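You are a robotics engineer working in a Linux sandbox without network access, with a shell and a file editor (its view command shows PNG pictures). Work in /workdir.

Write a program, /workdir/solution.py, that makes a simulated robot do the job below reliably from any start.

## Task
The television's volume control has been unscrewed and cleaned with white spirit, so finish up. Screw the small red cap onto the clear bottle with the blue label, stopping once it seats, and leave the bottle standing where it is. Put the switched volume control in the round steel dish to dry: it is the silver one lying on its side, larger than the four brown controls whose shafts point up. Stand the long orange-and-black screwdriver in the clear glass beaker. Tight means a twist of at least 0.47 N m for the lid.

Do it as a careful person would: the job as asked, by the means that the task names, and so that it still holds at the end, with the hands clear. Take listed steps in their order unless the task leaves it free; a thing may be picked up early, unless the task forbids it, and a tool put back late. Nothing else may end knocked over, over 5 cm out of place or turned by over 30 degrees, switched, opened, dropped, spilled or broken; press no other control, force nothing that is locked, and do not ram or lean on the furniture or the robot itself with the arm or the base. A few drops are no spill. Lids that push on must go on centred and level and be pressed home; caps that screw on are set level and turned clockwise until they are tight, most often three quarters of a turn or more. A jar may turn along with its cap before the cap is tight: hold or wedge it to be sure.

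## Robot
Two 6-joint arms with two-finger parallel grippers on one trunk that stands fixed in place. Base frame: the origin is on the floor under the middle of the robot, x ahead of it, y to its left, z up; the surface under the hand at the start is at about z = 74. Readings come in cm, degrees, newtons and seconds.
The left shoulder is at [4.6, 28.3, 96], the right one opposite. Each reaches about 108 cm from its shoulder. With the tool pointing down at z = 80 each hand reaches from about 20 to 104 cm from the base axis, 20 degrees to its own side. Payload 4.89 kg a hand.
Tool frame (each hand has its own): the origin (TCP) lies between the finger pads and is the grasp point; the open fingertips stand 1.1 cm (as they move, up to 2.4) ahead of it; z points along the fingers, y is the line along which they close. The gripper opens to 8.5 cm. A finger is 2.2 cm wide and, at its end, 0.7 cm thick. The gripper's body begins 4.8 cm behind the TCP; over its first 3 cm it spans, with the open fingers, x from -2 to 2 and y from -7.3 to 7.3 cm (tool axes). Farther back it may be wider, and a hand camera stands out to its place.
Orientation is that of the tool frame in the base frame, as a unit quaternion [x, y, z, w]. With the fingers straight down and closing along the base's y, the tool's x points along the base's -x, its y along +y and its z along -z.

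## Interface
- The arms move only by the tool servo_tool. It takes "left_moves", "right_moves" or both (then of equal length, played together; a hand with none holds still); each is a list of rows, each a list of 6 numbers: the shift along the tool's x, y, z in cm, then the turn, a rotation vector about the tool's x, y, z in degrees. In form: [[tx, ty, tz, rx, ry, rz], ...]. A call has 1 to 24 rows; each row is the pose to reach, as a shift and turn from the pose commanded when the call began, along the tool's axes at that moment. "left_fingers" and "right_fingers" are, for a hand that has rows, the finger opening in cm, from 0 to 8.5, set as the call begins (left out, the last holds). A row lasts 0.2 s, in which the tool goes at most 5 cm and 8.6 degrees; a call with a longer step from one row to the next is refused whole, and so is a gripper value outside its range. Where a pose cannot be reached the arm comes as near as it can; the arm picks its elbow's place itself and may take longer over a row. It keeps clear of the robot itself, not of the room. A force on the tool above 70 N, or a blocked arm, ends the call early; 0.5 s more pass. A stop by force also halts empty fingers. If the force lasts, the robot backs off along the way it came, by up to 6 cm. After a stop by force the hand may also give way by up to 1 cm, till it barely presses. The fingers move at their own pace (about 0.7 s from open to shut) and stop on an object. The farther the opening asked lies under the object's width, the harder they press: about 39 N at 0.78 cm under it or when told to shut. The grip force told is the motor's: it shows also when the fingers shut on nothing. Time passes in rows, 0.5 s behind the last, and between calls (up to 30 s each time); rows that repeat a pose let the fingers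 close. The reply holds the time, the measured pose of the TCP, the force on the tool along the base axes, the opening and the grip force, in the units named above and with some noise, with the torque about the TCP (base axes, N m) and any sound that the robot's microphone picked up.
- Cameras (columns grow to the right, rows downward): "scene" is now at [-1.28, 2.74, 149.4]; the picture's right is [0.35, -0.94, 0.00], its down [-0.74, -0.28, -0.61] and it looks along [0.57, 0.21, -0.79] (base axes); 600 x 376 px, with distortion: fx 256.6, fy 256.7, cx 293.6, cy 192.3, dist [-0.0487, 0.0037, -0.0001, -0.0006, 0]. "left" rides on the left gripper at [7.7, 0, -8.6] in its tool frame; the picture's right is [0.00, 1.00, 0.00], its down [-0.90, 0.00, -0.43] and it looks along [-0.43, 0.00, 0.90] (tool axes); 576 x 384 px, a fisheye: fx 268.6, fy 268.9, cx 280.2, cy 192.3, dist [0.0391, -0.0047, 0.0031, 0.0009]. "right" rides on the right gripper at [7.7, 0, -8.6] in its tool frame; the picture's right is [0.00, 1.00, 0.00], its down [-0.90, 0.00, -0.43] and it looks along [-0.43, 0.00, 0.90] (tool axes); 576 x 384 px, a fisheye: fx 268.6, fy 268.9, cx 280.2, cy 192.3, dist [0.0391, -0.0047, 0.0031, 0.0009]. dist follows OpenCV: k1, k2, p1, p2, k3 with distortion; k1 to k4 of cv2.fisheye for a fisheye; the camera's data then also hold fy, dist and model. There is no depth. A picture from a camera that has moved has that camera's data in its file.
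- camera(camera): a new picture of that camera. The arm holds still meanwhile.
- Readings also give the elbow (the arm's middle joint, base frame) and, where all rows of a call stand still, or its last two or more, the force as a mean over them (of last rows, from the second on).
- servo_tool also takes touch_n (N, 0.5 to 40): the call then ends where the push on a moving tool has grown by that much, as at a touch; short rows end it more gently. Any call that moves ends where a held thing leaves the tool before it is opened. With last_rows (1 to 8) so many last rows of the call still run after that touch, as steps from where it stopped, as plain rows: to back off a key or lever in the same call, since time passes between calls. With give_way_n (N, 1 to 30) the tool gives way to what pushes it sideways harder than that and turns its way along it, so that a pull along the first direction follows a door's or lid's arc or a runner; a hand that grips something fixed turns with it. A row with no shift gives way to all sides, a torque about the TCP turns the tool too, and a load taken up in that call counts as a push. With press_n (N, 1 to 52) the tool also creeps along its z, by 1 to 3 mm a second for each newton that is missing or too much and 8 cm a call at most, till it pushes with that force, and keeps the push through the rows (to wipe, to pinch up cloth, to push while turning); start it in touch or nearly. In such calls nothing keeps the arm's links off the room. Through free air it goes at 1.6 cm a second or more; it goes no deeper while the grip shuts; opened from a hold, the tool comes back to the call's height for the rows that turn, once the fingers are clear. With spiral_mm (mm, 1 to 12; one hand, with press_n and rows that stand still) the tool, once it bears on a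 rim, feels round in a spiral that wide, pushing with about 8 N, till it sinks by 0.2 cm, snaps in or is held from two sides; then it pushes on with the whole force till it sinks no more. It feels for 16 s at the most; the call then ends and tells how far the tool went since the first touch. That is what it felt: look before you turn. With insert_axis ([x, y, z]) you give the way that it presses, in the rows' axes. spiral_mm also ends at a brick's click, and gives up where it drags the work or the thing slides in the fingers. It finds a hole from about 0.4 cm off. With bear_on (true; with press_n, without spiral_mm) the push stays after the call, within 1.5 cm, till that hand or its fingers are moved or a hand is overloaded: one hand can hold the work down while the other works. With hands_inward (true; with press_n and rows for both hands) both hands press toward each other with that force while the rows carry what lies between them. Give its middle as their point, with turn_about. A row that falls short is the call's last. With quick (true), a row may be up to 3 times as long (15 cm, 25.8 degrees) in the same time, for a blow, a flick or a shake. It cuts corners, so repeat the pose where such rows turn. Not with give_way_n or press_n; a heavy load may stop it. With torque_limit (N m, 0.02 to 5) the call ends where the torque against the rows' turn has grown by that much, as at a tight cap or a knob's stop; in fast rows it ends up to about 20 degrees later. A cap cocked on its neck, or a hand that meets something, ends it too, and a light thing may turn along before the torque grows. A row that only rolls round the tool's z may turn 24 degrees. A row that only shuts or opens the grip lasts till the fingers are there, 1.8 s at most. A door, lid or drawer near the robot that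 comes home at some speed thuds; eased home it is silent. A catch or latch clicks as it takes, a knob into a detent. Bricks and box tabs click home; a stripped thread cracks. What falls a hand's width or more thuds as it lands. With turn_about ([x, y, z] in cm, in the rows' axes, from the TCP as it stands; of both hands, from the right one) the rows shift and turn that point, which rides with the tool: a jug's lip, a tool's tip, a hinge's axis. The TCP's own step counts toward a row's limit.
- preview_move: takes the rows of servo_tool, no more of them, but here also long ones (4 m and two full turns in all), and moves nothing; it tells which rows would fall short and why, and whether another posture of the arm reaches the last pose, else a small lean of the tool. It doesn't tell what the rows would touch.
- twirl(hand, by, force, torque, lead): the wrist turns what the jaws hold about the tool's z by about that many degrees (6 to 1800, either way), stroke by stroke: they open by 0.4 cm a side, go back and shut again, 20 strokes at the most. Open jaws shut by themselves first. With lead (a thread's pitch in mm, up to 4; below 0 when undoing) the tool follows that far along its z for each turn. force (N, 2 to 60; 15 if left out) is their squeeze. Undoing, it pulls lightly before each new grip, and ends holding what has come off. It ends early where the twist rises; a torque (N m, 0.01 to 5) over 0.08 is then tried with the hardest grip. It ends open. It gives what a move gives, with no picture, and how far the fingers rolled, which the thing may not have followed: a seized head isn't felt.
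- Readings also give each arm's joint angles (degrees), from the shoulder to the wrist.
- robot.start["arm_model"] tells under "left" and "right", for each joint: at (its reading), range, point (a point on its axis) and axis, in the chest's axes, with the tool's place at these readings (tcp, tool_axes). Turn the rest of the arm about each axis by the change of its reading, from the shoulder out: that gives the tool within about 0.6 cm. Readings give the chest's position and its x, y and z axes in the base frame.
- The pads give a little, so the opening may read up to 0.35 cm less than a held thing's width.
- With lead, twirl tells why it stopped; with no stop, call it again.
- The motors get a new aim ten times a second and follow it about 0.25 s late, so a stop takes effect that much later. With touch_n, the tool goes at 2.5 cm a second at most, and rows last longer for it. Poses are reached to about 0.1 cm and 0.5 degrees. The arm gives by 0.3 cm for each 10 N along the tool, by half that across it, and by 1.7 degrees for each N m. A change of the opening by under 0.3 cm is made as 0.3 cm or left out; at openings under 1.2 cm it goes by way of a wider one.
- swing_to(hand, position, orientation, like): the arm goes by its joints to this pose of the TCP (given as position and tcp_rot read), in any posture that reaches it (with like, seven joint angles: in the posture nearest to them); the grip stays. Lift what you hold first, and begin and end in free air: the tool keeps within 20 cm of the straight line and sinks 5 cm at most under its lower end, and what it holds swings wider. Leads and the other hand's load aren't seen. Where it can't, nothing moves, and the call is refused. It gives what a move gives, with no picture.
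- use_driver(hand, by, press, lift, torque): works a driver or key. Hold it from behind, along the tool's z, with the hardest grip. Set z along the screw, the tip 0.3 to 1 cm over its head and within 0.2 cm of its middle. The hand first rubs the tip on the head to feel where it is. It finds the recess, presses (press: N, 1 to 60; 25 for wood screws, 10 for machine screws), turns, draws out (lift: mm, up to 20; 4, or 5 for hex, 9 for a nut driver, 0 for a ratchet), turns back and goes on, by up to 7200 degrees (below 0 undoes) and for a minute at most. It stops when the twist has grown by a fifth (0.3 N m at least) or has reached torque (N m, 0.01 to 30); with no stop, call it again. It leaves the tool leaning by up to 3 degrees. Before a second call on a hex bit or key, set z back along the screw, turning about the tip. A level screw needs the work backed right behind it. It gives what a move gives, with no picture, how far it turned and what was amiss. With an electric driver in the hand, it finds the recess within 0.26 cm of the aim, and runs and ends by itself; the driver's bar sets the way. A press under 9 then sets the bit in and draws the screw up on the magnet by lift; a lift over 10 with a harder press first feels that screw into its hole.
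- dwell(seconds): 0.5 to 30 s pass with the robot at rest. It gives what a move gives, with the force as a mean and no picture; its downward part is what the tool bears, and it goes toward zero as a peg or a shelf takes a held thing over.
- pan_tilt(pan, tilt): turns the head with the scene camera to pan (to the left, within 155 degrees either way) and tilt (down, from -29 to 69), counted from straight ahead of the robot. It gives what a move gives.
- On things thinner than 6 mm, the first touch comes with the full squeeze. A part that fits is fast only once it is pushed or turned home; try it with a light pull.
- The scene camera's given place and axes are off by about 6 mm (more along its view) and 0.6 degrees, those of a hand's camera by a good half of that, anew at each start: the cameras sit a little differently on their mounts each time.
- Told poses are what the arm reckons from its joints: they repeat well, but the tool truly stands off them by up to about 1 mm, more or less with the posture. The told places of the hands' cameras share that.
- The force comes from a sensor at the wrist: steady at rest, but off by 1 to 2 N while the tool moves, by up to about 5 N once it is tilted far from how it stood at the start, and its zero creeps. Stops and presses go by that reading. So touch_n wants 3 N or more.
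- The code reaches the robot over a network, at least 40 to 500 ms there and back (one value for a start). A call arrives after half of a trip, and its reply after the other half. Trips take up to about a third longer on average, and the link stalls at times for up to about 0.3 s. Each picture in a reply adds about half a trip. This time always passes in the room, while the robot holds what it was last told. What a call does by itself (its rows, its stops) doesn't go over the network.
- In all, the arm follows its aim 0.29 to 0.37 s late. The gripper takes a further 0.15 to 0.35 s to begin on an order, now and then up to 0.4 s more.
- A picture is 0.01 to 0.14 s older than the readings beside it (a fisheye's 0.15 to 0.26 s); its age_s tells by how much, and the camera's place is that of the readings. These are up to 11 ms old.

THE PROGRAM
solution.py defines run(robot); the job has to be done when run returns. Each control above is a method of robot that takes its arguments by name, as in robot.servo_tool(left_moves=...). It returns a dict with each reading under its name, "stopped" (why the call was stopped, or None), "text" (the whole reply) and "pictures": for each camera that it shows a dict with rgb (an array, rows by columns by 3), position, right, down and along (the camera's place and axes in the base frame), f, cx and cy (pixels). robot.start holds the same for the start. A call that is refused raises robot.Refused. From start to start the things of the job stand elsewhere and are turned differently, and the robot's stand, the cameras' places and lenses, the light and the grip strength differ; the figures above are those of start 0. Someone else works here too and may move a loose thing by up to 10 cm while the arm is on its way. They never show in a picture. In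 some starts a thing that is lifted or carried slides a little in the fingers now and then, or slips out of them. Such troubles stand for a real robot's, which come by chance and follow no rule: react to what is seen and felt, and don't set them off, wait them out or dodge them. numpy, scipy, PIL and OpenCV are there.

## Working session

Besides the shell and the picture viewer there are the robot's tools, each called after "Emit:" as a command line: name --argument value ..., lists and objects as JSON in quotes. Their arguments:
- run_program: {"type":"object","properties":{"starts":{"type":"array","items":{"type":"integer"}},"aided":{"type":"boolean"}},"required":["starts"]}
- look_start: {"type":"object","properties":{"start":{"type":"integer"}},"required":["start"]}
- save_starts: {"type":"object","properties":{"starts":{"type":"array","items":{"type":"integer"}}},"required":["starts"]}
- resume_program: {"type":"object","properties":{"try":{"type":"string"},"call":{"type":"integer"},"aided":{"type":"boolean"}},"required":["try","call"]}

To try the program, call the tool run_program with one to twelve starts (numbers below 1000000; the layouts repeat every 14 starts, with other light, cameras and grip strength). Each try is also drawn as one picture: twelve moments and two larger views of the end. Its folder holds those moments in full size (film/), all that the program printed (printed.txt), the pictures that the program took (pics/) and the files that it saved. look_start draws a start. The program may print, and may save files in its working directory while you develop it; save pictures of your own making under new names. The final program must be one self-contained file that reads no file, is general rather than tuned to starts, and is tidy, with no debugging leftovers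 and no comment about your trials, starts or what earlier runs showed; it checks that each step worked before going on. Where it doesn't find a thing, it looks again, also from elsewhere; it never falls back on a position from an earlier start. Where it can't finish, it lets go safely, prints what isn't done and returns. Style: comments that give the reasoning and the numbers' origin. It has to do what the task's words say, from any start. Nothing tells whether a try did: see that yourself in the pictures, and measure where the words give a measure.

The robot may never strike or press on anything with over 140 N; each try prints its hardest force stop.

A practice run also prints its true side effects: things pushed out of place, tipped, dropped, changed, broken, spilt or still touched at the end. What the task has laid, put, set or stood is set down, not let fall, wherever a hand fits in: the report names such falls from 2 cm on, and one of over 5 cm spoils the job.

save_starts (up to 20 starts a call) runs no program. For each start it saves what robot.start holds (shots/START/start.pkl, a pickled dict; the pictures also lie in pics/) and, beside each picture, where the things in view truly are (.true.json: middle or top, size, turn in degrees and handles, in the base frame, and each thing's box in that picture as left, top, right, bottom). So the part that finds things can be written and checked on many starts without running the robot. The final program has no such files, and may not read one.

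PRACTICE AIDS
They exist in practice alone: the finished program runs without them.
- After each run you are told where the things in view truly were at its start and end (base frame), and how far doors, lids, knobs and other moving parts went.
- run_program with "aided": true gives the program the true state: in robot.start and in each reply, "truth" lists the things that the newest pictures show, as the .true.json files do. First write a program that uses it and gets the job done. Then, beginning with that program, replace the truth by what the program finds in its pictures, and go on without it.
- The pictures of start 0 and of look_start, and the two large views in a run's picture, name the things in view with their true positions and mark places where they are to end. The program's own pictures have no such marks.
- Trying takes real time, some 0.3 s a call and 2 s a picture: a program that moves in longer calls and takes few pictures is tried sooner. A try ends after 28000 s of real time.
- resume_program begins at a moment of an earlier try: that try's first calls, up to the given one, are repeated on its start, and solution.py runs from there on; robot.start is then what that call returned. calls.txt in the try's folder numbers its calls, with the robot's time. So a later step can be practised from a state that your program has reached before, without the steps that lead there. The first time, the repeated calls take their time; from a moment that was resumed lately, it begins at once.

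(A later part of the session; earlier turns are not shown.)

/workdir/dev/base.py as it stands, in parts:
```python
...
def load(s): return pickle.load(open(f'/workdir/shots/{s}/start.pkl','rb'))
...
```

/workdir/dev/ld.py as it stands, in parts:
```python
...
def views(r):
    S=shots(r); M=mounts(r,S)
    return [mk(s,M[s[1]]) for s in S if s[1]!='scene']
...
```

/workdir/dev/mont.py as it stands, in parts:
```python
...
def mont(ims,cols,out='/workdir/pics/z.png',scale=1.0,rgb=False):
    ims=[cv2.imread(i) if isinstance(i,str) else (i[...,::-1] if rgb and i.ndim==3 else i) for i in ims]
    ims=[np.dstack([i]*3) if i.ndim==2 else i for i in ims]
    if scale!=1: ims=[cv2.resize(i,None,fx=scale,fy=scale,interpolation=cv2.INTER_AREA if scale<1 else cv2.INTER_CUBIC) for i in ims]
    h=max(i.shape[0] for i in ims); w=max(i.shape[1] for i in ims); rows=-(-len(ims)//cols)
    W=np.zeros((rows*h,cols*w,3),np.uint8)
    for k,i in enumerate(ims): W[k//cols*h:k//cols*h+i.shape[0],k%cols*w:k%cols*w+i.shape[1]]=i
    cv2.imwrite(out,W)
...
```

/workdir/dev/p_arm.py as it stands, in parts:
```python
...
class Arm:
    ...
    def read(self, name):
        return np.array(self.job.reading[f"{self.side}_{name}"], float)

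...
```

```bash
cd /workdir/dev; cat p_view.py p_find.py
```

```text
# ---------------------------------------------------------------- pictures

class View:
    """A hand camera's picture. `mount` corrects the told place and axes of the
    camera: a shift (cm) and a turn (degrees), both along the camera's own axes."""

    def __init__(self, picture, frame, gap, mount=(0, 0, 0, 0, 0, 0)):
        self.picture, self.frame, self.gap = picture, frame, gap
        told = Rotation.from_matrix(np.array([picture[k] for k in ("right", "down", "along")]).T)
        self.place = np.array(picture["position"]) + told.apply(mount[:3])
        self.axes = (told * Rotation.from_rotvec(mount[3:], degrees=True)).as_matrix()
        self.focal = np.array([picture["f"], picture["fy"]])
        self.centre = np.array([picture["cx"], picture["cy"]])

    def bend(self, angle):
        """The fisheye's radial factor."""
        return np.polyval([*self.picture["dist"][::-1], 1.0], angle * angle)

    def project(self, points):
        q = (np.asarray(points, float) - self.place) @ self.axes
        r = np.maximum(np.hypot(q[..., 0], q[..., 1]), 1e-9)
        angle = np.minimum(np.arctan2(r, q[..., 2]), 1.6)
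        return q[..., :2] * (angle * self.bend(angle) / r)[..., None] * self.focal + self.centre

    def sample(self, image, points):
        return pick(image, self.project(points))

    def scale(self, place):
        """Pixels per cm at that place."""
        return self.focal[0] / np.linalg.norm(place[:3] - self.place)

    @cached_property
    def seen(self):
        """1 where the picture shows the room, 0 on the hand itself and outside the lens."""
        seen = np.zeros(self.picture["rgb"].shape[:2], np.uint8)
        cv2.circle(seen, np.int32(self.centre), int(1.12 * self.focal[0]), 1, -1)
        seen[:2], seen[-2:], seen[:, :2], seen[:, -2:] = 0, 0, 0, 0
        tip, y = fingertip(self.gap), self.gap / 2
        finger = [(y - 0.05, tip + 0.1), (y + 0.85, tip + 0.1), (y + 1.6, tip - 4.5), (y - 0.05, tip - 4.5)]
        link = [(y + 0.3, tip - 3.4), (y + 2.3, tip - 3.6), (6.0 + 0.2 * self.gap, -6.5), (0.8, -6.5)]
        palm = [(0, -4.7), (3.2, -4.7), (3.2, -7), (0, -7)]
        for corners, width in ((finger, 1.15), (link, 1.7), (palm, 1.0)):
            for side in (1, -1):
                local = np.array([(x, side * v, z) for v, z in corners for x in (-width, width)])
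                pixels = self.project(self.frame[0] + local @ self.frame[1].T)
                cv2.fillConvexPoly(seen, cv2.convexHull(np.int32(pixels)), 0)
        return seen.astype(np.float32)

    @cached_property
    def rgb(self):
        """Colours scaled so that the bench, the largest bright grey area, is about 1."""
        rgb = self.picture["rgb"].astype(np.float32)
        soft = cv2.blur(rgb, (5, 5))[::3, ::3].reshape(-1, 3)
        low, high = soft.min(1), soft.max(1)
        grey = soft[(high - low < 0.3 * high) & (low > 0.6 * np.percentile(low, 97))]
        return rgb / np.maximum(np.median(grey if len(grey) else soft, axis=0), 1).astype(np.float32)

    @cached_property
    def soft(self):
        return cv2.GaussianBlur(self.rgb, (0, 0), 0.8)

    @cached_property
    def light(self):
        return self.soft.mean(2)

    @cached_property
    def redness(self):
        """Grows evenly with the share of pure red in a pixel; about 0 for grey, wood and brass."""
        r, g, b = cv2.split(self.soft)
        return np.minimum(r - g, r - 2 * g + b)

    @cached_property
    def red(self):
        """1 on the cap (redness 0.5 to 0.75 of its red), 0 on orange and wood (up to 0.25)."""
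        return ramp(self.redness / (self.soft[..., 0] + 0.15), 0.2, 0.42)

    @cached_property
    def orange(self):
        r, g, b = cv2.split(self.soft)
        hue = (g - b) / np.maximum(r - b, 0.05)
        return ramp((r - b) / (r + 0.2), 0.33, 0.5) * ramp(hue, 0.08, 0.18) * ramp(hue, 0.6, 0.45)

    @cached_property
    def blue(self):
        r, g, b = cv2.split(self.soft)
        return ramp((b - np.maximum(r, g)) / (b + 0.15), 0.1, 0.3)

    @cached_property
    def edges(self):
        return edge_field(self.rgb)

    @cached_property
    def bare(self):
        """1 on bare bench: grey, smooth, and part of a large such area."""
        smooth = cv2.GaussianBlur(np.log(self.light + 0.1), (0, 0), 0.8)
        steep = np.hypot(*np.gradient(smooth)) > 0.03
        grey = np.ptp(cv2.blur(self.soft, (3, 3)), axis=2) < 0.14 * self.light
        plain = ndimage.binary_opening(grey & ~steep & (self.light > 0.55) & (self.seen > 0), iterations=1)
        labels, _ = ndimage.label(plain)
        return (plain & (np.bincount(labels.ravel()) > 2500)[labels]).astype(np.float32)


def ramp(value, zero, one):
    return np.clip((value - zero) / (one - zero), 0, 1)


def pick(image, pixels):
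    """The image's values at these pixels (any shape), 0 outside it."""
    flat = pixels.reshape(-1, 2).astype(np.float32)
    if not len(flat):
        return np.zeros(pixels.shape[:-1] + image.shape[2:])
    rows = np.resize(flat, (-(-len(flat) // 1024), 1024, 2))
    got = cv2.remap(np.asarray(image, np.float32), rows, None, cv2.INTER_LINEAR)
    return got.reshape(-1, *image.shape[2:])[:len(flat)].reshape(pixels.shape[:-1] + image.shape[2:])


def doubled(normals):
    """Directions with their angle doubled, so that opposite ones are the same."""
    x, y = normals[..., 0], normals[..., 1]
    return np.stack([x * x - y * y, 2 * x * y], -1)


def edge_field(rgb):
    """At each pixel the doubled direction across the edge there; its length is 1 on
    a clear edge and near 0 on noise and soft shadows (under 3 % a pixel)."""
    smooth = cv2.GaussianBlur(np.log(rgb + 0.15), (0, 0), 1.0)
    slope = np.stack(np.gradient(smooth, axis=(1, 0)), -1)
    return doubled(slope).mean(2) / ((slope ** 2).sum(3).mean(2)[..., None] + 0.03 ** 2)


def find_edges(image, pixels, normals, reach):
    """For each pixel the offset along its normal to the sharpest change of colour
    (in a grey image: the sharpest rise) within reach, and how sharp that is."""
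    offsets = np.arange(-reach - 1, reach + 1.01, 0.25)
    profile = pick(image, pixels[:, None] + offsets[:, None] * normals[:, None])
    slope = ndimage.gaussian_filter1d(profile, 3.0, axis=1, order=1, mode="nearest")[:, 4:-4] * 4
    sharp = np.linalg.norm(slope, axis=2) if slope.ndim == 3 else np.maximum(slope, 0)
    peak = sharp.max(1, keepdims=True)
    near = np.abs(np.arange(sharp.shape[1]) - sharp.argmax(1)[:, None]) <= 5
    weight = np.maximum(sharp - 0.7 * peak, 0) * near + 1e-9
    return (weight * offsets[4:-4]).sum(1) / weight.sum(1), peak[:, 0]


def fit_edges(model, guess, spread, reaches, faint):
    """Moves a model's outline onto the edges of pictures, searching within each
    reach (pixels) in turn. model(values) gives for each picture its image, the outline's
    outward normals and a function from values to its pixels. `spread` says how far each
    value may be from the guess; edges below `faint` are ignored. Gives the values and
    the share of the outline that then lies on an edge."""
    guess = values = np.array(guess, float)
    spread = np.array(spread, float)
    free = np.eye(len(guess))[spread > 0] * spread
    for reach in reaches:
        marks, weights = [], []
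        for image, normals, locate in model(values):
            if len(normals):
                offset, sharp = find_edges(image, locate(values), normals, reach)
                marks.append((locate, locate(values) + offset[:, None] * normals, normals))
                weights.append(ramp(sharp, faint, 2 * faint))
        if not marks:
            return guess, 0.0
        weight, done = np.concatenate(weights), (values - guess)[spread > 0] / spread[spread > 0]

        def misfit(step):
            return np.concatenate([((locate(values + step @ free) - target) * normals).sum(1)
                                   for locate, target, normals in marks])

        step = least_squares(lambda s: np.append(misfit(s) * weight, 0.3 * (done + s)), 0 * done,
                             loss="soft_l1", f_scale=0.2 + 0.08 * reach, max_nfev=20, ftol=1e-4).x
        share = float(np.mean((np.abs(misfit(step)) < 1.0) & (weight > 0)))
        values = values + step @ free
    return values, share


def calibrate(views):
    """How a hand camera sits on its mount, from where it sees its own open pads."""
    # The four edges of each pad that stand out (tool frame, measured in the pictures),
    # and for each point a second one a little farther along its edge.
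    edges = [((1.1, 5.0, 0.3), (1.1, 5.0, 0.85), 4), ((1.1, 4.85, 1.01), (1.1, 4.45, 1.01), 3),
             ((0.7, 4.255, 1.11), (-0.7, 4.255, 1.11), 8), ((-1.19, 4.38, 0.5), (-1.19, 4.38, -2.0), 8)]
    local = np.array([[(a + u * np.subtract(b, a)) * (1, s, 1) for u in (t, t + 0.01 * s)]
                      for s in (1, -1) for a, b, n in edges for t in np.linspace(0, 1, n)])
    last = views[-1]
    points = last.frame[0] + local @ last.frame[1].T
    # The pads stay put while the background changes: the brightest of all shows them best.
    image = np.minimum(np.max([view.rgb.mean(2) for view in views], axis=0), 1.0)

    def project(mount):
        return View(last.picture, last.frame, last.gap, mount).project(points)

    way = unit(np.diff(project(np.zeros(6)), axis=1)[:, 0])
    normals = np.stack([-way[:, 1], way[:, 0]], -1)

    def contrast(mount):
        pixels = project(mount)[:, 0]
        return np.mean(pick(image, pixels + 2.5 * normals) - pick(image, pixels - 2.5 * normals))

    steps = np.arange(-0.75, 0.76, 0.15)
    rough = max(((x, y, 1.6 * z, 0, 0, 0) for x in steps for y in steps for z in steps), key=contrast)
    # So near the camera a small pan or tilt looks like a shift, and is taken up as one.
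    return fit_edges(lambda _: [(image, normals, lambda mount: project(mount)[:, 0])],
                     rough, (0.3, 0.3, 0.3, 0, 0, 0.3), (5, 3, 2), 0.05)


# ---------------------------------------------------------------- finding the things
# A thing's state is [x, y, z, yaw, pitch]: its middle and the direction of its own x axis.
# Its shape is a list of convex parts, each a cloud of points; sizes are from close pictures.

def lathe(profile, y=0.0):
    """A part that is round about the x axis, from its (x, radius) pairs."""
    return np.array([(x, y + r * c, r * s) for x, r in profile for c, s, _ in level(np.arange(0, 360, 12))])


# The cap's x runs from its mouth to its top.
CAP = [lathe([(-1.1, CAP_RADIUS), (0.85, CAP_RADIUS), (1.1, 1.5)])]
# The control's x runs along its shaft: two cans, bush, shaft and the switch box beside them.
CONTROL = [lathe([(-0.15, 1.2), (1.25, 1.2)], 0.35), lathe([(-1.65, 0.92), (-0.15, 0.92)], 0.35),
           lathe([(1.25, 0.42), (2.0, 0.42)], 0.35), lathe([(2.0, 0.3), (3.9, 0.3)], 0.35),
           np.array(list(product((-2.0, -0.15), (-1.25, -0.3), (-1.15, 1.15))))]
# The screwdriver's x runs from the middle of its handle to its tip.
SCREWDRIVER = [lathe([(-4.6, 0.5), (-4.35, 1.1), (-3.8, 1.5), (-3, 1.63), (0, 1.6), (1.5, 1.52),
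                      (2.5, 1.38), (3.4, 1.15)]),
               lathe([(3.4, 1.13), (4.9, 1.3), (5.4, 1.13), (5.8, 0.55)]),
               lathe([(5.8, 0.3), (15.2, 0.3), (DRIVER_TIP, 0.12)])]


def placed(points, state):
    """Points of a thing's own frame in the base frame."""
    pitch, side = np.radians(state[4]), level(state[3] + 90)
    along = level(state[3]) * np.cos(pitch) + UP * np.sin(pitch)
    return state[:3] + np.asarray(points, float) @ np.array([along, side, np.cross(along, side)])


def outline(view, shape, state):
    """Points of the shape (own frame) on its visible outline, and their normals in the picture."""
    hulls = []
    for part in shape:
        pixels = view.project(placed(part, state))
        corners = cv2.convexHull(pixels.astype(np.float32), returnPoints=False)[:, 0]
        way = np.roll(pixels[corners], -1, axis=0) - pixels[corners]
        hulls.append((part[corners], pixels[corners], way, unit(way[:, ::-1] * (1, -1))))
    points, normals = [], []
    for index, (corners, _, way, outward) in enumerate(hulls):
        length = np.append(0, np.cumsum(np.linalg.norm(way, axis=1)))
        at = np.interp(np.arange(0, length[-1], max(2.0, length[-1] / 80)), length, np.arange(len(length)))
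        edge = at.astype(int) % len(corners)
        along = corners[edge] + (at % 1)[:, None] * (np.roll(corners, -1, axis=0) - corners)[edge]
        pixels = view.project(placed(along, state))
        keep = pick(view.seen, pixels - 2 * outward[edge]) > 0.99
        for _, others, _, facing in hulls[:index] + hulls[index + 1:]:
            keep &= ((pixels[:, None] - others) * facing).sum(2).max(1) > 1.0
        points.append(along[keep])
        normals.append(outward[edge][keep])
    return np.concatenate(points), np.concatenate(normals)


def fit_shape(views, shape, guess, spread, image_of=lambda view: view.rgb):
    """The state at which the shape's outline fits the pictures best, and the share of it that fits."""
    def model(state):
        outlines = [(view, *outline(view, shape, state)) for view in views]
        return [(image_of(view), normals, lambda s, view=view, points=points: view.project(placed(points, s)))
                for view, points, normals in outlines]

    first = max(3.0, 0.5 * views[0].scale(np.array(guess)))
    return fit_edges(model, guess, spread, (first, max(2.5, first / 2), 2.5, 2), 0.025)


def edge_match(views, shape, state, shifts=((0, 0, 0),)):
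    """How well edges in the pictures run along the shape's outline (1 at best), for each shift."""
    matches = [np.zeros((len(shifts), 1))]
    for view in views:
        points, normals = outline(view, shape, state)
        found = view.sample(view.edges, placed(points, state) + np.array(shifts)[:, None])
        matches.append((found * doubled(normals)).sum(2))
    return np.concatenate(matches, 1).mean(1)


def clearest(views, place, count):
    """The views that show this place best: unhidden, near and from above."""
    around = place[:3] + 2.5 * level(np.arange(0, 360, 45))
    worth = [view.sample(view.seen, around).mean() ** 3 * view.scale(place) * unit(view.place - place[:3])[2]
             for view in views]
    return [views[i] for i in np.argsort(worth)[::-1][:count] if worth[i] >= 0.5 * max(worth)]


class Sheet:
    """A part of the bench as seen straight from above, put together from several views."""

    def __init__(self, middle, half, step):
        self.step, self.low = step, np.subtract(middle[:2], half)
        high = np.add(middle[:2], half)
        self.xy = np.stack(np.meshgrid(*(np.arange(a, b, step) for a, b in zip(self.low, high)),
                                       indexing="ij"), -1)

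    def at(self, z):
        return np.dstack([self.xy, np.full(self.xy.shape[:2], z)])

    def layers(self, views, z):
        """For each view its pixels of the plane at this height, and their weight: steep views count most."""
        points = self.at(z)
        for view in views:
            pixels = view.project(points)
            yield view, pixels, pick(view.seen, pixels) * unit(view.place - points)[..., 2].clip(0) ** 4

    def means(self, views, z, *names):
        sums, total = 0, 0.01
        for view, pixels, weight in self.layers(views, z):
            sums = sums + weight * np.array([pick(getattr(view, name), pixels) for name in names])
            total = total + weight
        return sums / total

    def spots(self, outer):
        steps = np.arange(-round(outer / self.step), round(outer / self.step) + 1) * self.step
        return np.stack(np.meshgrid(steps, steps), -1)

    def round_mean(self, image, inner, outer):
        """The mean over a ring about each place."""
        radius = np.linalg.norm(self.spots(outer), axis=-1)
        kernel = ((radius >= inner) & (radius <= outer)).astype(np.float32)
        return cv2.filter2D(image, -1, kernel / kernel.sum())

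    def peaks(self, score, least, count):
        """The best places, at least 2 cm apart."""
        top = (score >= least) & (score == ndimage.maximum_filter(score, int(4 / self.step)))
        places = []
        for place in self.xy[top][np.argsort(-score[top])]:
            if all(apart(place, other) > 2 for other in places) and len(places) < count:
                places.append(place)
        return places

    def pick(self, image, points):
        return pick(image, ((points[..., :2] - self.low) / self.step)[..., ::-1])


def find_rim(views, sheet, radius, top, least):
    """The middle of a level round rim of this radius and height: edges run along all of it."""
    field, total = 0, 0.01
    for view, pixels, weight in sheet.layers(views, top):
        weight = cv2.erode(weight, np.ones((5, 5)))
        field, total = field + weight[..., None] * edge_field(pick(view.rgb, pixels)), total + weight
    spots = sheet.spots(radius + 0.6)
    ring = np.exp(-0.5 * ((np.linalg.norm(spots, axis=-1) - radius) / 0.16) ** 2)
    kernel = doubled(unit(spots)) * (ring / ring.sum())[..., None]
    votes = sum(cv2.filter2D(field[..., i] / total, -1, kernel[..., i]) for i in (0, 1))
    # The hand may hide up to half of the rim.
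    score = votes / np.maximum(cv2.filter2D(1 - 0.01 / total, -1, ring / ring.sum()), 0.5)
    LOG.append([round(float(sheet.pick(score, p)),2) for p in sheet.peaks(score, 0, 2)])
    return next((np.array([*place, top, 0, 90]) for place in sheet.peaks(score, least, 1)), None)


def find_dish(views, sheet):
    return find_rim(views, sheet, DISH_RADIUS, DISH_TOP, 0.2)


def find_beaker(views, sheet):
    return find_rim(views, sheet, BEAKER_RADIUS, BEAKER_TOP, 0.2)


def band_colour(view, image, middles, radius, heights):
    """For upright round bands about these middles: the image's mean on the side that
    faces the camera, and how much of that side is in view."""
    toward = bearing(view.place[:2] - middles)[..., None] + np.linspace(-80, 80, 17)
    points = (np.dstack([middles, np.zeros(middles.shape[:2])])[:, :, None] + radius * level(toward))[..., None, :]
    pixels = view.project(points + np.outer(heights, UP))
    seen = pick(view.seen, pixels)
    return (pick(image, pixels) * seen).mean((2, 3)), seen.mean((2, 3))


def find_bottle(views, sheet):
    """The label's blue top edge and, above it, the red ring that the cap has left on the neck."""
    middles = sheet.xy[::max(1, round(0.6 / sheet.step)), ::max(1, round(0.6 / sheet.step))]
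    scores = []
    for name, radius, height in (("blue", BOTTLE_RADIUS, TABLE + 13.2), ("red", RING_RADIUS, RING)):
        found = [band_colour(view, cv2.GaussianBlur(getattr(view, name), (0, 0), 1.5), middles, radius, [height])
                 for view in views]
        colour, seen = np.sum(found, axis=0)
        scores.append(colour / (seen + 0.3))
    score = np.sqrt((scores[0] + 0.02) * scores[1])
    best = np.unravel_index(score.argmax(), score.shape)
    LOG.append([round(float(a),2) for a in (scores[0][best],scores[1][best],score[best],score[np.linalg.norm(middles-middles[best],axis=-1)>4].max())])
    return np.array([*middles[best], BOTTLE_TOP, 0, 90]) if score[best] > 0.08 else None


def find_neck(view, near):
    """The bottle's exact place from a close view of its red ring."""
    for half, step, image in ((2.5, 0.1, view.red), (0.25, 0.015, view.redness)):
        middles = Sheet(near, half, step).xy
        score, _ = band_colour(view, image, middles, RING_RADIUS, RING + np.array([-0.12, 0, 0.12]))
        near = middles[np.unravel_index(score.argmax(), score.shape)]
        LOG.append(round(float(score.max()),2))
        if image is view.red and score.max() < 0.4:
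            return None
    return np.array([*near, BOTTLE_TOP, 0, 90])


def find_cap(views, sheet, floor=TABLE):
    """The cap on end or on its side."""
    red, = sheet.means(views, floor + 1.4, "red")
    for place in sheet.peaks(sheet.round_mean(red, 0, 1.8), 0.4, 3):
        best = clearest(views, at_height(place, floor + 1), 2)
        guesses = [((*place, floor + CAP_HEIGHT / 2, 0, 90), (1, 1, 0, 0, 0))]
        guesses += [((*place, floor + CAP_RADIUS, yaw, 0), (1, 1, 0, 45, 0)) for yaw in range(0, 360, 45)]
        fits = []
        for guess, spread in guesses:
            fits.append(fit_shape(best, CAP, guess, spread, lambda view: -view.redness))
            if fits[0][1] > 0.9:
                break
        state, share = max(fits, key=lambda fit: fit[1])
        LOG.append([round(f[1],2) for f in fits])
        if share > 0.55:
            return state
    return None


def find_screwdriver(views, sheet):
    """Orange neck, black grip and orange butt in a row, with light bench on both sides."""
    orange, light = sheet.means(views, TABLE + 1.8, "orange", "light")
    options = []
    for neck in sheet.peaks(sheet.round_mean(orange, 0, 1.0) - sheet.round_mean(orange, 2.2, 3), 0.15, 10):
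        for yaw in range(0, 360, 5):
            state = np.array([*(neck - 4.5 * level(yaw)[:2]), TABLE + 1.5, yaw, -DRIVER_SLOPE])

            def mean(image, xs, ys):
                return sheet.pick(image, placed(list(product(xs, ys, [0])), state)).mean()

            beside = min(mean(light, (-2, 0, 2), [y]) for y in (-2.9, 2.9))
            dark = np.clip(beside - mean(light, (-1.8, 0, 1.8), (-0.6, 0.6)), 0, 1)
            options.append((dark * mean(orange, (-4, -3.5), (-0.9, 0, 0.9)), state))
    options.sort(key=lambda option: -option[0])
    if not options or options[0][0] < 0.03:
        return None
    # Neck and butt look alike: the shaft's outline tells which end is which.
    state = options[0][1]
    turned = np.array([*placed([0.8, 0, 0], state)[:2], state[2], state[3] + 180, state[4]])
    best = clearest(views, state, 2)
    fits = [fit_shape(best, SCREWDRIVER, guess + (0, 0, 0, turn, 0), (1, 1, 0, 8, 0))
            for guess in (state, turned) for turn in (-3, 0, 3)]
    state, share = max(fits, key=lambda fit: fit[1])
    LOG.append([round(options[0][0],2)]+[round(f[1],2) for f in fits])
    return state if share > 0.5 else None


def find_control(views, sheet, floor=TABLE):
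    """A lump of the control's size that lies by itself and has its outline, shaft and all."""
    bare, light, red = sheet.means(views, floor + 1.2, "bare", "light", "red")
    lump = sheet.round_mean(light, 2.8, 4.0) - sheet.round_mean(light, 0, 1.6) - sheet.round_mean(red, 0, 1.6)
    shifts = [(x, y, 0) for x, y in product(np.arange(-0.9, 0.91, 0.15), repeat=2)]
    options = []
    for place in sheet.peaks(lump, 0.12, 14):
        best = clearest(views, at_height(place, floor + 1.2), 2)
        tries = []
        for yaw in range(0, 360, 10):
            state = np.array([*place, floor + 1.2, yaw, 0])
            match = edge_match(best, CONTROL, state, shifts)
            tries.append((match.max(), state + (*shifts[match.argmax()], 0, 0)))
        state, share = fit_shape(best, CONTROL, max(tries, key=lambda one: one[0])[1], (0.3, 0.3, 0, 6, 0))
        alone = sheet.pick(sheet.round_mean(bare, 3, 4.5), state)
        options.append((edge_match(best, CONTROL, state)[0], share, float(alone), float(sheet.pick(lump,state)), state))
    options.sort(key=lambda option: -option[0])
    LOG.append(options)
    return options[0][-1] if options else None
```

```bash
cd /workdir/dev; cat x_all.py; cat x_g.py; cat ld.py; cat t13.py; cat mont.py
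```

```text
import pickle
NAMES={'lid':'cap','white spirit bottle':'bottle','switched volume control':'control','steel parts dish':'dish','cross screwdriver':'screwdriver','lab beaker':'beaker'}
class Job:
    def __init__(s,robot):
        s.robot=robot; s.reading=robot.start; s.left=Arm(s,'left'); s.right=Arm(s,'right'); s.shots=[]; s.T={}; s.places={}; s.clutter=None; s.extra_posts=[]
        s.upd(robot.start); s.shots=[('start',c,robot.start['pictures'][c],s.rd(),dict(s.T)) for c in robot.start['pictures']]
    def rd(s): return {k:v for k,v in s.reading.items() if k not in('pictures','truth')}
    def upd(s,r):
        for t in r.get('truth',[]):
            if t['name'] in NAMES:
                n=NAMES[t['name']]; old=s.T.get(n); s.T[n]=t
                if old and apart(old['centre'],t['centre'])>1 : print('   moved',n,old['centre'],t['centre'],s.reading['t'])
                c=t['handles'][0] if n=='screwdriver' else t['centre']
                s.places[n]=np.array([c[0],c[1],t['yaw']])
            if t['name']=='volume shaft': s.T['shaft']=t
    def snap(s,c,tag):
        r=s.robot.camera(camera=c); s.upd(r); s.shots.append((tag,c,r['pictures'][c],s.rd(),dict(s.T)))
    def log(s,tag,a):
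        r=s.reading
        print(tag,r['t'],'|',(r['stopped'] or '')[:90],'|',a.side,np.round(a.pose,1),a.read('force'),a.read('torque'),a.gap,a.read('gripper_force'),[l[:80] for l in r['text'].split('\n') if not l.startswith(('left','right','chest','head','t:','stopped'))])
    def travel(s,arm,goal,without=(),load=(),**kw):
        way=Room(arm,without,load=load).route(arm.pose,arm.unwound(goal))
        if way is None: raise Trouble(f'no way {arm.pose} {goal}')
        st=arm.follow(between(way),**kw)
        if st: s.log('STOP',arm)
    def survey(s):
        for arm,poses in ((s.right,[(52,-30,100,0,-20),(58,-34,108,0,0),(74,-14,108,10,0)]),(s.left,[(60,14,100,0,-20),(60,22,108,0,0),(84,10,106,-10,5)])):
            for p in poses:
                s.travel(arm,np.array(p,float)); s.snap(arm.side,'survey')
            s.travel(arm,arm.home)
        s.snap('scene','survey')
    def grip(s,arm,name,grip,opening,squeeze):
        s.travel(arm,shifted(grip,7*UP),fingers=opening); s.snap(arm.side,'above '+name)
        arm.line(grip,1.0,touch_n=8); s.log('down',arm); arm.fingers(squeeze); s.log('grip',arm); s.snap(arm.side,'grip '+name)
        arm.line(shifted(grip,6*UP),1.0); s.log('lift',arm); s.snap(arm.side,'lift '+name); print('  ',s.T[name],s.T.get('shaft'))
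    def cap(s):
        R,L=s.right,s.left; b=at_height(s.places['bottle'],BOTTLE_TOP)
        def on_cap(foot,h,lean): return pose_at(foot+UP*2.75-0.3*level(h),h,lean)
        s.travel(R,pose_at(b+UP*6-9*level(R.facing(b)),R.facing(b),20)); s.snap('right','bottle')
        room=Room(R,('bottle','cap'),3.5); mid=R.facing(b)
        for lean in (25,30,35,40,45):
            if min(room.along([on_cap(b+UP*z,mid+38,lean),on_cap(b+UP*z,mid-38,lean)]) for z in (-2,5))>0: break
        c=at_height(s.places['cap'],TABLE); room=Room(R,('cap',),5.5)
        opts=[(min(room.along([on_cap(c,h,lean),on_cap(c+7*UP,h,lean)]),2.5)-0.005*abs(h-R.facing(c)),h) for h in R.facing(c)+np.arange(-120,121,10)]
        sc,h=max(opts); print('cap plan',lean,h,sc)
        s.grip(R,'cap',on_cap(c,h,lean),5.5,0)
        s.travel(R,on_cap(b+UP*3,mid+35,lean),without=('cap','bottle') if 0 else ('cap',)); s.snap('right','over neck')
        b=at_height(s.places['bottle'],BOTTLE_TOP)
        room=Room(L,('bottle','cap'),8.5)
        def hold(h,back=0): return pose_at(at_height(b,86.5)-(0.6+back)*level(h),h,65)
        opts=[(min(room.along([hold(h),hold(h,9)]),3)-0.01*abs(h+45),h) for h in np.arange(-85,20,5.)]
        sc,hh=max(opts); print('hold plan',hh,sc)
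        s.travel(L,hold(hh,9),without=('cap',)); s.snap('left','prehold'); s.snap('right','prehold')
        L.line(hold(hh),1.0,touch_n=6); L.fingers(7.0); s.log('held',L); s.snap('right','over neck held')
        R.line(on_cap(b+UP*1.5,mid+35,lean),1.0); s.snap('right','near neck')
        R.line(on_cap(b-UP*2.2,mid+35,lean),0.25,touch_n=4); s.log('touch',R); s.snap('right','on neck')
        def turn(by,n,still=0,**kw):
            p,A=R.frame; d=A.T@-UP
            R.send([[0,0,0,*(d*by*min(1,(i+1)/n))] for i in range(n+still)],turn_about=list(A.T@(0.3*level(R.pose[3]))),**kw)
        zero=R.read('torque')[2]; L.fingers(6.3); total=0; tw=0; near=False
        while tw<0.6 and total<720:
            left=R.pose[3]-(mid-35)
            if left<3:
                z=R.pose[2]; R.fingers(5.0); print('opened',R.pose[2],end=' '); R.line(on_cap(at_height(b,z-2.75),mid+35,lean)); print(R.pose[2],end=' '); R.fingers(5.0); print(R.pose[2],end=' '); zero=R.read('torque')[2]; R.fingers(0); s.log('regrip',R); continue
            if not near:
                h=R.pose[3]; turn(left,int(np.ceil(left/3.5)),2,press_n=6,insert_axis=list(R.frame[1].T@-UP),torque_limit=0.25); total+=h-R.pose[3]; tw=R.read('torque')[2]-zero; near=bool(s.reading['stopped']) or tw>0.15; print(f'[{total:.0f} {tw:.2f} {R.pose[2]:.2f}]',end=''); continue
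            by=min(left,np.clip((0.63-tw)/0.05,2,7))
            turn(by,int(np.ceil(by/4)),3,press_n=6,insert_axis=list(R.frame[1].T@-UP)); total+=by; tw=R.read('torque')[2]-zero; print(f'({total:.0f} {tw:.2f} {R.pose[2]:.2f})',end='')
        s.log('tight',R); R.fingers(5.5); s.snap('right','tight'); R.line(shifted(R.pose,4*UP)); s.snap('right','capped')
        L.fingers(8.5); L.line(hold(hh,9),1.0); print(s.T['cap'],s.T['bottle']); s.snap('right','capped')
        s.travel(R,R.home,without=('cap',)); s.travel(L,L.home,without=('cap',))
    def control(s):
        c=s.places['control']; L=s.left; best=[]
        look=at_height(c,92); look[0]=min(look[0]+2,96)
        for lean in range(0,50,10):
            p=pose_at(look+UP*lean*0,L.facing(c),lean)
            for dz in (0,6,12):
                if Room(L).clearance(shifted(p,dz*UP))[0]>2: break
            else: continue
            s.travel(L,shifted(p,dz*UP),without=('cap',)); s.snap('left','control'); break
        c=s.places['control']; body=at_height(c,TABLE)-0.2*level(c[2])
        for arm in (s.left,s.right):
            room=Room(arm,('control','cap'),6.5)
            for k in range(4):
              for dh in (0,-10,10,-20,20):
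                for lean in range(-20,50,10):
                    h=c[2]+90*k+dh; t=np.radians(lean)
                    g=arm.unwound(pose_at(body+UP*(0.25+2.3*np.cos(t)+1.1*abs(np.sin(t)))-1.3*np.sin(t)*level(h),h,lean))
                    fr=room.along([g,shifted(g,7*UP)])
                    best.append((min(fr,2.5)-0.02*abs(lean)-0.04*abs(dh)-1.2*(k%2)-(arm is s.right)*0.5-0.002*abs(g[3]),len(best),arm,g,k,dh,fr))
        sc,_,arm,g,k,dh,fr=max(best); print('control plan',arm.side,np.round(g,1),k,dh,fr)
        if arm is s.right: s.travel(L,L.home,without=('cap',))
        s.grip(arm,'control',g,7.5 if k%2 else 6.0,0)
        d=s.places['dish']; room=Room(arm,('control','cap'),6.0); opts=[]
        for h in range(-180,180,15):
            p=arm.unwound(pose_at(at_height(d,g[2]+1.4)-1.3*np.sin(np.radians(g[4]))*level(h),h,g[4])); opts.append((min(room.along([p,shifted(p,10*UP)]),2.5)-0.005*abs(p[3]-g[3]),len(opts),p))
        p=max(opts)[2]; print('dish plan',max(opts))
        s.travel(arm,shifted(p,10*UP),without=('cap','control'),load=[(0,0,1.2,2.6)]); s.snap(arm.side,'over dish')
        arm.line(shifted(p,1.5*UP)); arm.line(shifted(p,-0.8*UP),0.25,touch_n=3); s.log('touch',arm); arm.fingers(arm.gap+1.6); s.snap(arm.side,'put')
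        arm.line(shifted(p,12*UP)); s.snap(arm.side,'in dish'); print(s.T['control'],s.T.get('shaft')); arm.fingers(8.5)
        s.travel(arm,arm.home,without=('cap','control'))
    def driver(s):
        arm=s.right; d=s.places['screwdriver']; k=s.places['beaker']
        s.travel(arm,pose_at(at_height(k,106)+4*level(0),0,0),without=('cap','control')); s.snap('right','beaker')
        s.travel(arm,pose_at(at_height(d,104)+4*level(0),0,0),without=('cap','control')); s.snap('right','driver')
        d=s.places['screwdriver']; k=s.places['beaker']
        handle=at_height(d,TABLE+1.45); tip=handle+DRIVER_TIP*level(d[2])-1.2*UP; best=[]
        def put(tipl,g,sign,h,tilt,place):
            p=pose_at((0,0,0),h,g[4]+sign*(90-DRIVER_SLOPE-tilt))
            return arm.unwound(shifted(p,place-tool_axes(p)@tipl))
        for arm in (s.right,):
            r1=Room(arm,('screwdriver','cap','control'),5.5); r2=Room(arm,('screwdriver','cap','control'),5.0)
            for sign in (1,-1):
                for lam in (0,10,20,30,40,-10):
                    lean=-sign*lam; t=np.radians(lean); h=d[2]+(180 if sign>0 else 0)
                    g=arm.unwound(pose_at(at_height(d,TABLE+0.25+2.3*np.cos(t)+1.1*abs(np.sin(t)))-1.2*np.sin(t)*level(h),h,lean))
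                    f1=r1.along([g,shifted(g,7*UP)])
                    if f1<0: continue
                    tipl=tool_axes(g).T@(tip-g[:3])
                    for h in range(-180,180,20):
                        away=sign*level(h); foot=at_height(k,TABLE+0.5)-0.6*away
                        w=[put(tipl,g,sign,h,12,at_height(k,BEAKER_TOP+2.5)),put(tipl,g,sign,h,12,foot),put(tipl,g,sign,h,14,foot)]
                        w.append(backed(w[-1],7))
                        f2=r2.along(w)
                        best.append((min(f1,2.5)+min(f2,2)-0.02*abs(lam-30)-0.004*abs(wrap(h-arm.facing(k)))-0.3*(sign<0),len(best),arm,g,w,tipl,f1,f2))
        sc,_,arm,g,w,tipl,f1,f2=max(best); print('driver plan',np.round(g,1),np.round(w,1),f1,f2)
        s.grip(arm,'screwdriver',g,5.5,0)
        load=[(*(tipl*t),1.7 if t<0.4 else 0.6) for t in np.linspace(-0.2,1,9)]
        s.travel(arm,w[0],without=('cap','control','screwdriver'),load=load); s.snap('right','over beaker'); s.snap('scene','over beaker'); s.snap('left','over beaker'); print(s.T['screwdriver'])
        arm.line(shifted(w[1],1.5*UP),1.0,touch_n=4); s.log('in',arm); arm.line(shifted(w[1],-1.0*UP),0.2,touch_n=3); s.log('touch',arm); s.snap('right','floor')
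        dz=arm.pose[2]-w[1][2]+0.05
        arm.follow(between([arm.pose,shifted(w[2],dz*UP)],0.4,2)); s.log('lean',arm); s.snap('right','leaned'); print(s.T['screwdriver'])
        arm.fingers(5.0); s.log('open',arm); arm.line(w[3],1.0); s.snap('right','stood'); print(s.T['screwdriver'],s.T['beaker'])
        arm.line(shifted(w[3],8*UP),2.0); s.snap('right','stood'); arm.fingers(8.5)
        s.travel(arm,arm.home,without=('cap','control','screwdriver')); s.snap('scene','end'); s.snap('right','end'); s.snap('left','end'); print(s.T['screwdriver'],s.T['beaker'])
def run(robot):
    j=Job(robot)
    try:
        j.survey(); j.cap(); j.control(); j.driver()
    finally:
        pickle.dump(j.shots,open('shots.pkl','wb'))
import pickle
NAMES={'lid':'cap','white spirit bottle':'bottle','switched volume control':'control','steel parts dish':'dish','cross screwdriver':'screwdriver','lab beaker':'beaker'}
SURVEY={'right':[(54,-28,104,0,-22),(68,-44,108,0,0),(68,-12,108,0,0),(90,-22,108,5,10)],'left':[(56,16,104,0,-22),(68,34,108,0,0),(80,4,108,-10,0),(94,20,106,-10,15)]}
class Job:
    def __init__(s,robot):
        s.robot=robot; s.reading=robot.start; s.left=Arm(s,'left'); s.right=Arm(s,'right'); s.shots=[]; s.T={}; s.places={}; s.clutter=None; s.extra_posts=[]
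        s.upd(robot.start); s.shots=[('start',c,robot.start['pictures'][c],s.rd(),dict(s.T)) for c in robot.start['pictures']]
    def rd(s): return {k:v for k,v in s.reading.items() if k not in('pictures','truth')}
    def upd(s,r):
        for t in r.get('truth',[]):
            if t['name'] in NAMES:
                n=NAMES[t['name']]; s.T[n]=t
                c=t['handles'][0] if n=='screwdriver' else t['centre']
                s.places[n]=np.array([c[0],c[1],t['yaw']])
    def snap(s,c,tag):
        r=s.robot.camera(camera=c); s.upd(r); s.shots.append((tag,c,r['pictures'][c],s.rd(),dict(s.T)))
    def travel(s,arm,goal,**kw):
        way=Room(arm).route(arm.pose,arm.unwound(goal))
        if way is None: print('no way',goal); return
        st=arm.follow(between(way,4.5,8.0),**kw)
        if st: print(st)
    def look(s,arm,target,d,tag,tilts=(0,10,20,30,40,50),**kw):
        opts=[]
        for a in tilts:
            for dh in range(-90,91,30):
                h=arm.facing(target)+dh; p=pose_at(target-d*tool_axes(pose_at(target,h,a))[:,2],h,a-10)
                p=shifted(p,-tool_axes(p)@(7.7,0,-8.6)); opts.append((min(Room(arm).clearance(p)[0],4)-0.03*a-0.005*abs(dh),len(opts),p))
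        s.travel(arm,max(opts)[2],**kw); s.snap(arm.side,tag)
def run(robot):
    j=Job(robot); R,L=j.right,j.left
    try:
        j.travel(L,L.home)
        for p in SURVEY['right']: j.travel(R,np.array(p,float)); j.snap('right','survey')
        j.travel(R,R.home)
        for p in SURVEY['left']: j.travel(L,np.array(p,float)); j.snap('left','survey')
        j.look(L,at_height(j.places['control'],75),22,'control',fingers=6)
        j.look(L,at_height(j.places['dish'],77),24,'dish')
        j.travel(L,L.home)
        b=at_height(j.places['bottle'],BOTTLE_TOP); h=R.facing(b)+35
        j.travel(R,pose_at(b+UP*5.75-0.3*level(h),h,35),fingers=3.4); j.snap('right','neck')
        j.look(R,at_height(j.places['cap'],75),18,'cap',(35,45),fingers=5.5)
        j.look(R,at_height(j.places['screwdriver'],75),24,'screwdriver')
        j.look(R,at_height(j.places['beaker'],83),24,'beaker',(20,30))
    finally:
        pickle.dump(j.shots,open('shots.pkl','wb'))
import pickle,glob,sys,os,time
for f in ['p_head.py','p_arm.py','p_plan.py','p_view.py','p_find.py']:
    if os.path.exists('/workdir/dev/'+f): exec(compile(open('/workdir/dev/'+f).read(),f,'exec'))
from mont import mont
np.set_printoptions(suppress=True,precision=2,linewidth=200)
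def shots(r): return pickle.load(open(f'/workdir/runs/{r}/shots.pkl','rb'))
def frame(rd,c): return np.array(rd[c+'_position']),Rotation.from_quat(rd[c+'_tcp_rot']).as_matrix()
RUNS=sorted(os.path.basename(os.path.dirname(p)) for p in glob.glob('/workdir/runs/0[01]*/shots.pkl') if p.split('/')[-2][:3] in('006','007','010'))
def mk(s,m=np.zeros(6)):
    v=View(s[2],frame(s[3],s[1]),s[3][s[1]+'_finger_gap'],m); v.tag,v.cam,v.rd,v.T=s[0],s[1],s[3],s[4]; return v
def mounts(r,S):
    f=f'/workdir/runs/{r}/mount.pkl'
    if not os.path.exists(f):
        M={}
        for c in ('left','right'):
            M[c],sh=calibrate([mk(s) for s in S if s[0]=='survey' and s[1]==c][:4])
            if sh<0.9: print('calib',r,c,sh)
        pickle.dump(M,open(f,'wb'))
    return pickle.load(open(f,'rb'))
def views(r):
    S=shots(r); M=mounts(r,S)
    return [mk(s,M[s[1]]) for s in S if s[1]!='scene']
def crop(v,c,half,size=200,im=None):
    u=v.project(np.array(c,float)[:3]); h=270*half/np.linalg.norm(v.place-c[:3]); k=size/(2*h)
    A=np.array([[k,0,-k*(u[0]-h)],[0,k,-k*(u[1]-h)]])
    return cv2.warpAffine(v.picture['rgb'] if im is None else im,A,(size,size),flags=cv2.INTER_CUBIC),lambda px:np.asarray(px)@A[:,:2].T+A[:,2]
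def dots(im,U,col=(0,255,0),r=0):
    for u in np.reshape(U,(-1,2)): cv2.circle(im,(int(round(u[0])),int(round(u[1]))),r,col,-1)
    return im
def u8(a,k=255): return np.clip(a*k,0,255).astype(np.uint8)
LOG=[]
def true(v,n):
    t=v.T[n]; c=t['handles'][0] if n=='screwdriver' else t['centre']; return np.array([*c,t['yaw'],0.])
def err(s,t,n): return 'NONE' if s is None else ' '.join(f'{a:5.2f}' for a in s[:2]-t[:2])+(f' {wrap(s[3]-t[3]):5.1f}' if n in('control','screwdriver') else '')
exec(open('ld.py').read())
for n in sys.argv[1].split(','):
  for r in RUNS:
    V=views(r); S=[v for v in V if v.tag=='survey']; last=[v for v in V if n in v.T and v.tag not in ('start','survey')][0]; t=true(last,n); LOG.clear(); t0=time.time()
    s=globals()['find_'+n](S,Sheet((80,-5),(42,65),0.2)); line=f'{n} {r[4:]:8} {err(s,t,n)} {LOG if n!="control" else ""} {time.time()-t0:.1f}s'
    if n=='control': line+=' '+' '.join(f'{"*" if apart(o[-1],t)<1.5 else ""}{np.round(o[:-1],2)}' for o in LOG[0][:3])
    C=[v for v in V if v.tag in (n,'above '+n,'over '+n) or (n,v.tag)==('bottle','neck')]
    if C:
        LOG.clear(); t=true(C[0],n); s=globals()['find_'+n](C[:1],Sheet(t,14,0.1)) if C[0].tag!='neck' else find_neck(C[0],t+(.73,.41,0,0,0)); line+=f' | {err(s,t,n)} {LOG if n!="control" else ""}'
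        if n=='control': line+=' '+' '.join(f'{"*" if apart(o[-1],t)<1.5 else ""}{np.round(o[:-1],2)}' for o in LOG[0][:2])
    print(line)
import sys,cv2,numpy as np
def mont(ims,cols,out='/workdir/pics/z.png',scale=1.0,rgb=False):
    ims=[cv2.imread(i) if isinstance(i,str) else (i[...,::-1] if rgb and i.ndim==3 else i) for i in ims]
    ims=[np.dstack([i]*3) if i.ndim==2 else i for i in ims]
    if scale!=1: ims=[cv2.resize(i,None,fx=scale,fy=scale,interpolation=cv2.INTER_AREA if scale<1 else cv2.INTER_CUBIC) for i in ims]
    h=max(i.shape[0] for i in ims); w=max(i.shape[1] for i in ims); rows=-(-len(ims)//cols)
    W=np.zeros((rows*h,cols*w,3),np.uint8)
    for k,i in enumerate(ims): W[k//cols*h:k//cols*h+i.shape[0],k%cols*w:k%cols*w+i.shape[1]]=i
    cv2.imwrite(out,W)
if __name__=='__main__': mont(sys.argv[3:],int(sys.argv[1]),scale=float(sys.argv[2]))
```

View /workdir/start0/pics/000_scene.png

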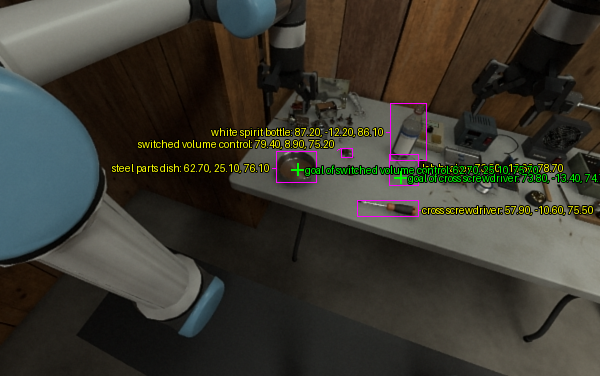

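```bash
cd /workdir/dev; cat > t15.py <<'E'
exec(open('ld.py').read())
V=views(sys.argv[1]); S=[v for v in V if v.tag=='survey']
mont([v.picture['rgb'] for v in S],3,rgb=True)
E
python t15.py 010_start27; cat ../shots/0/pics/000_scene.true.json | python -c "
import json,sys
for t in json.load(sys.stdin): print(t)" | cut -c1-220
```

```text
time_s
things
```

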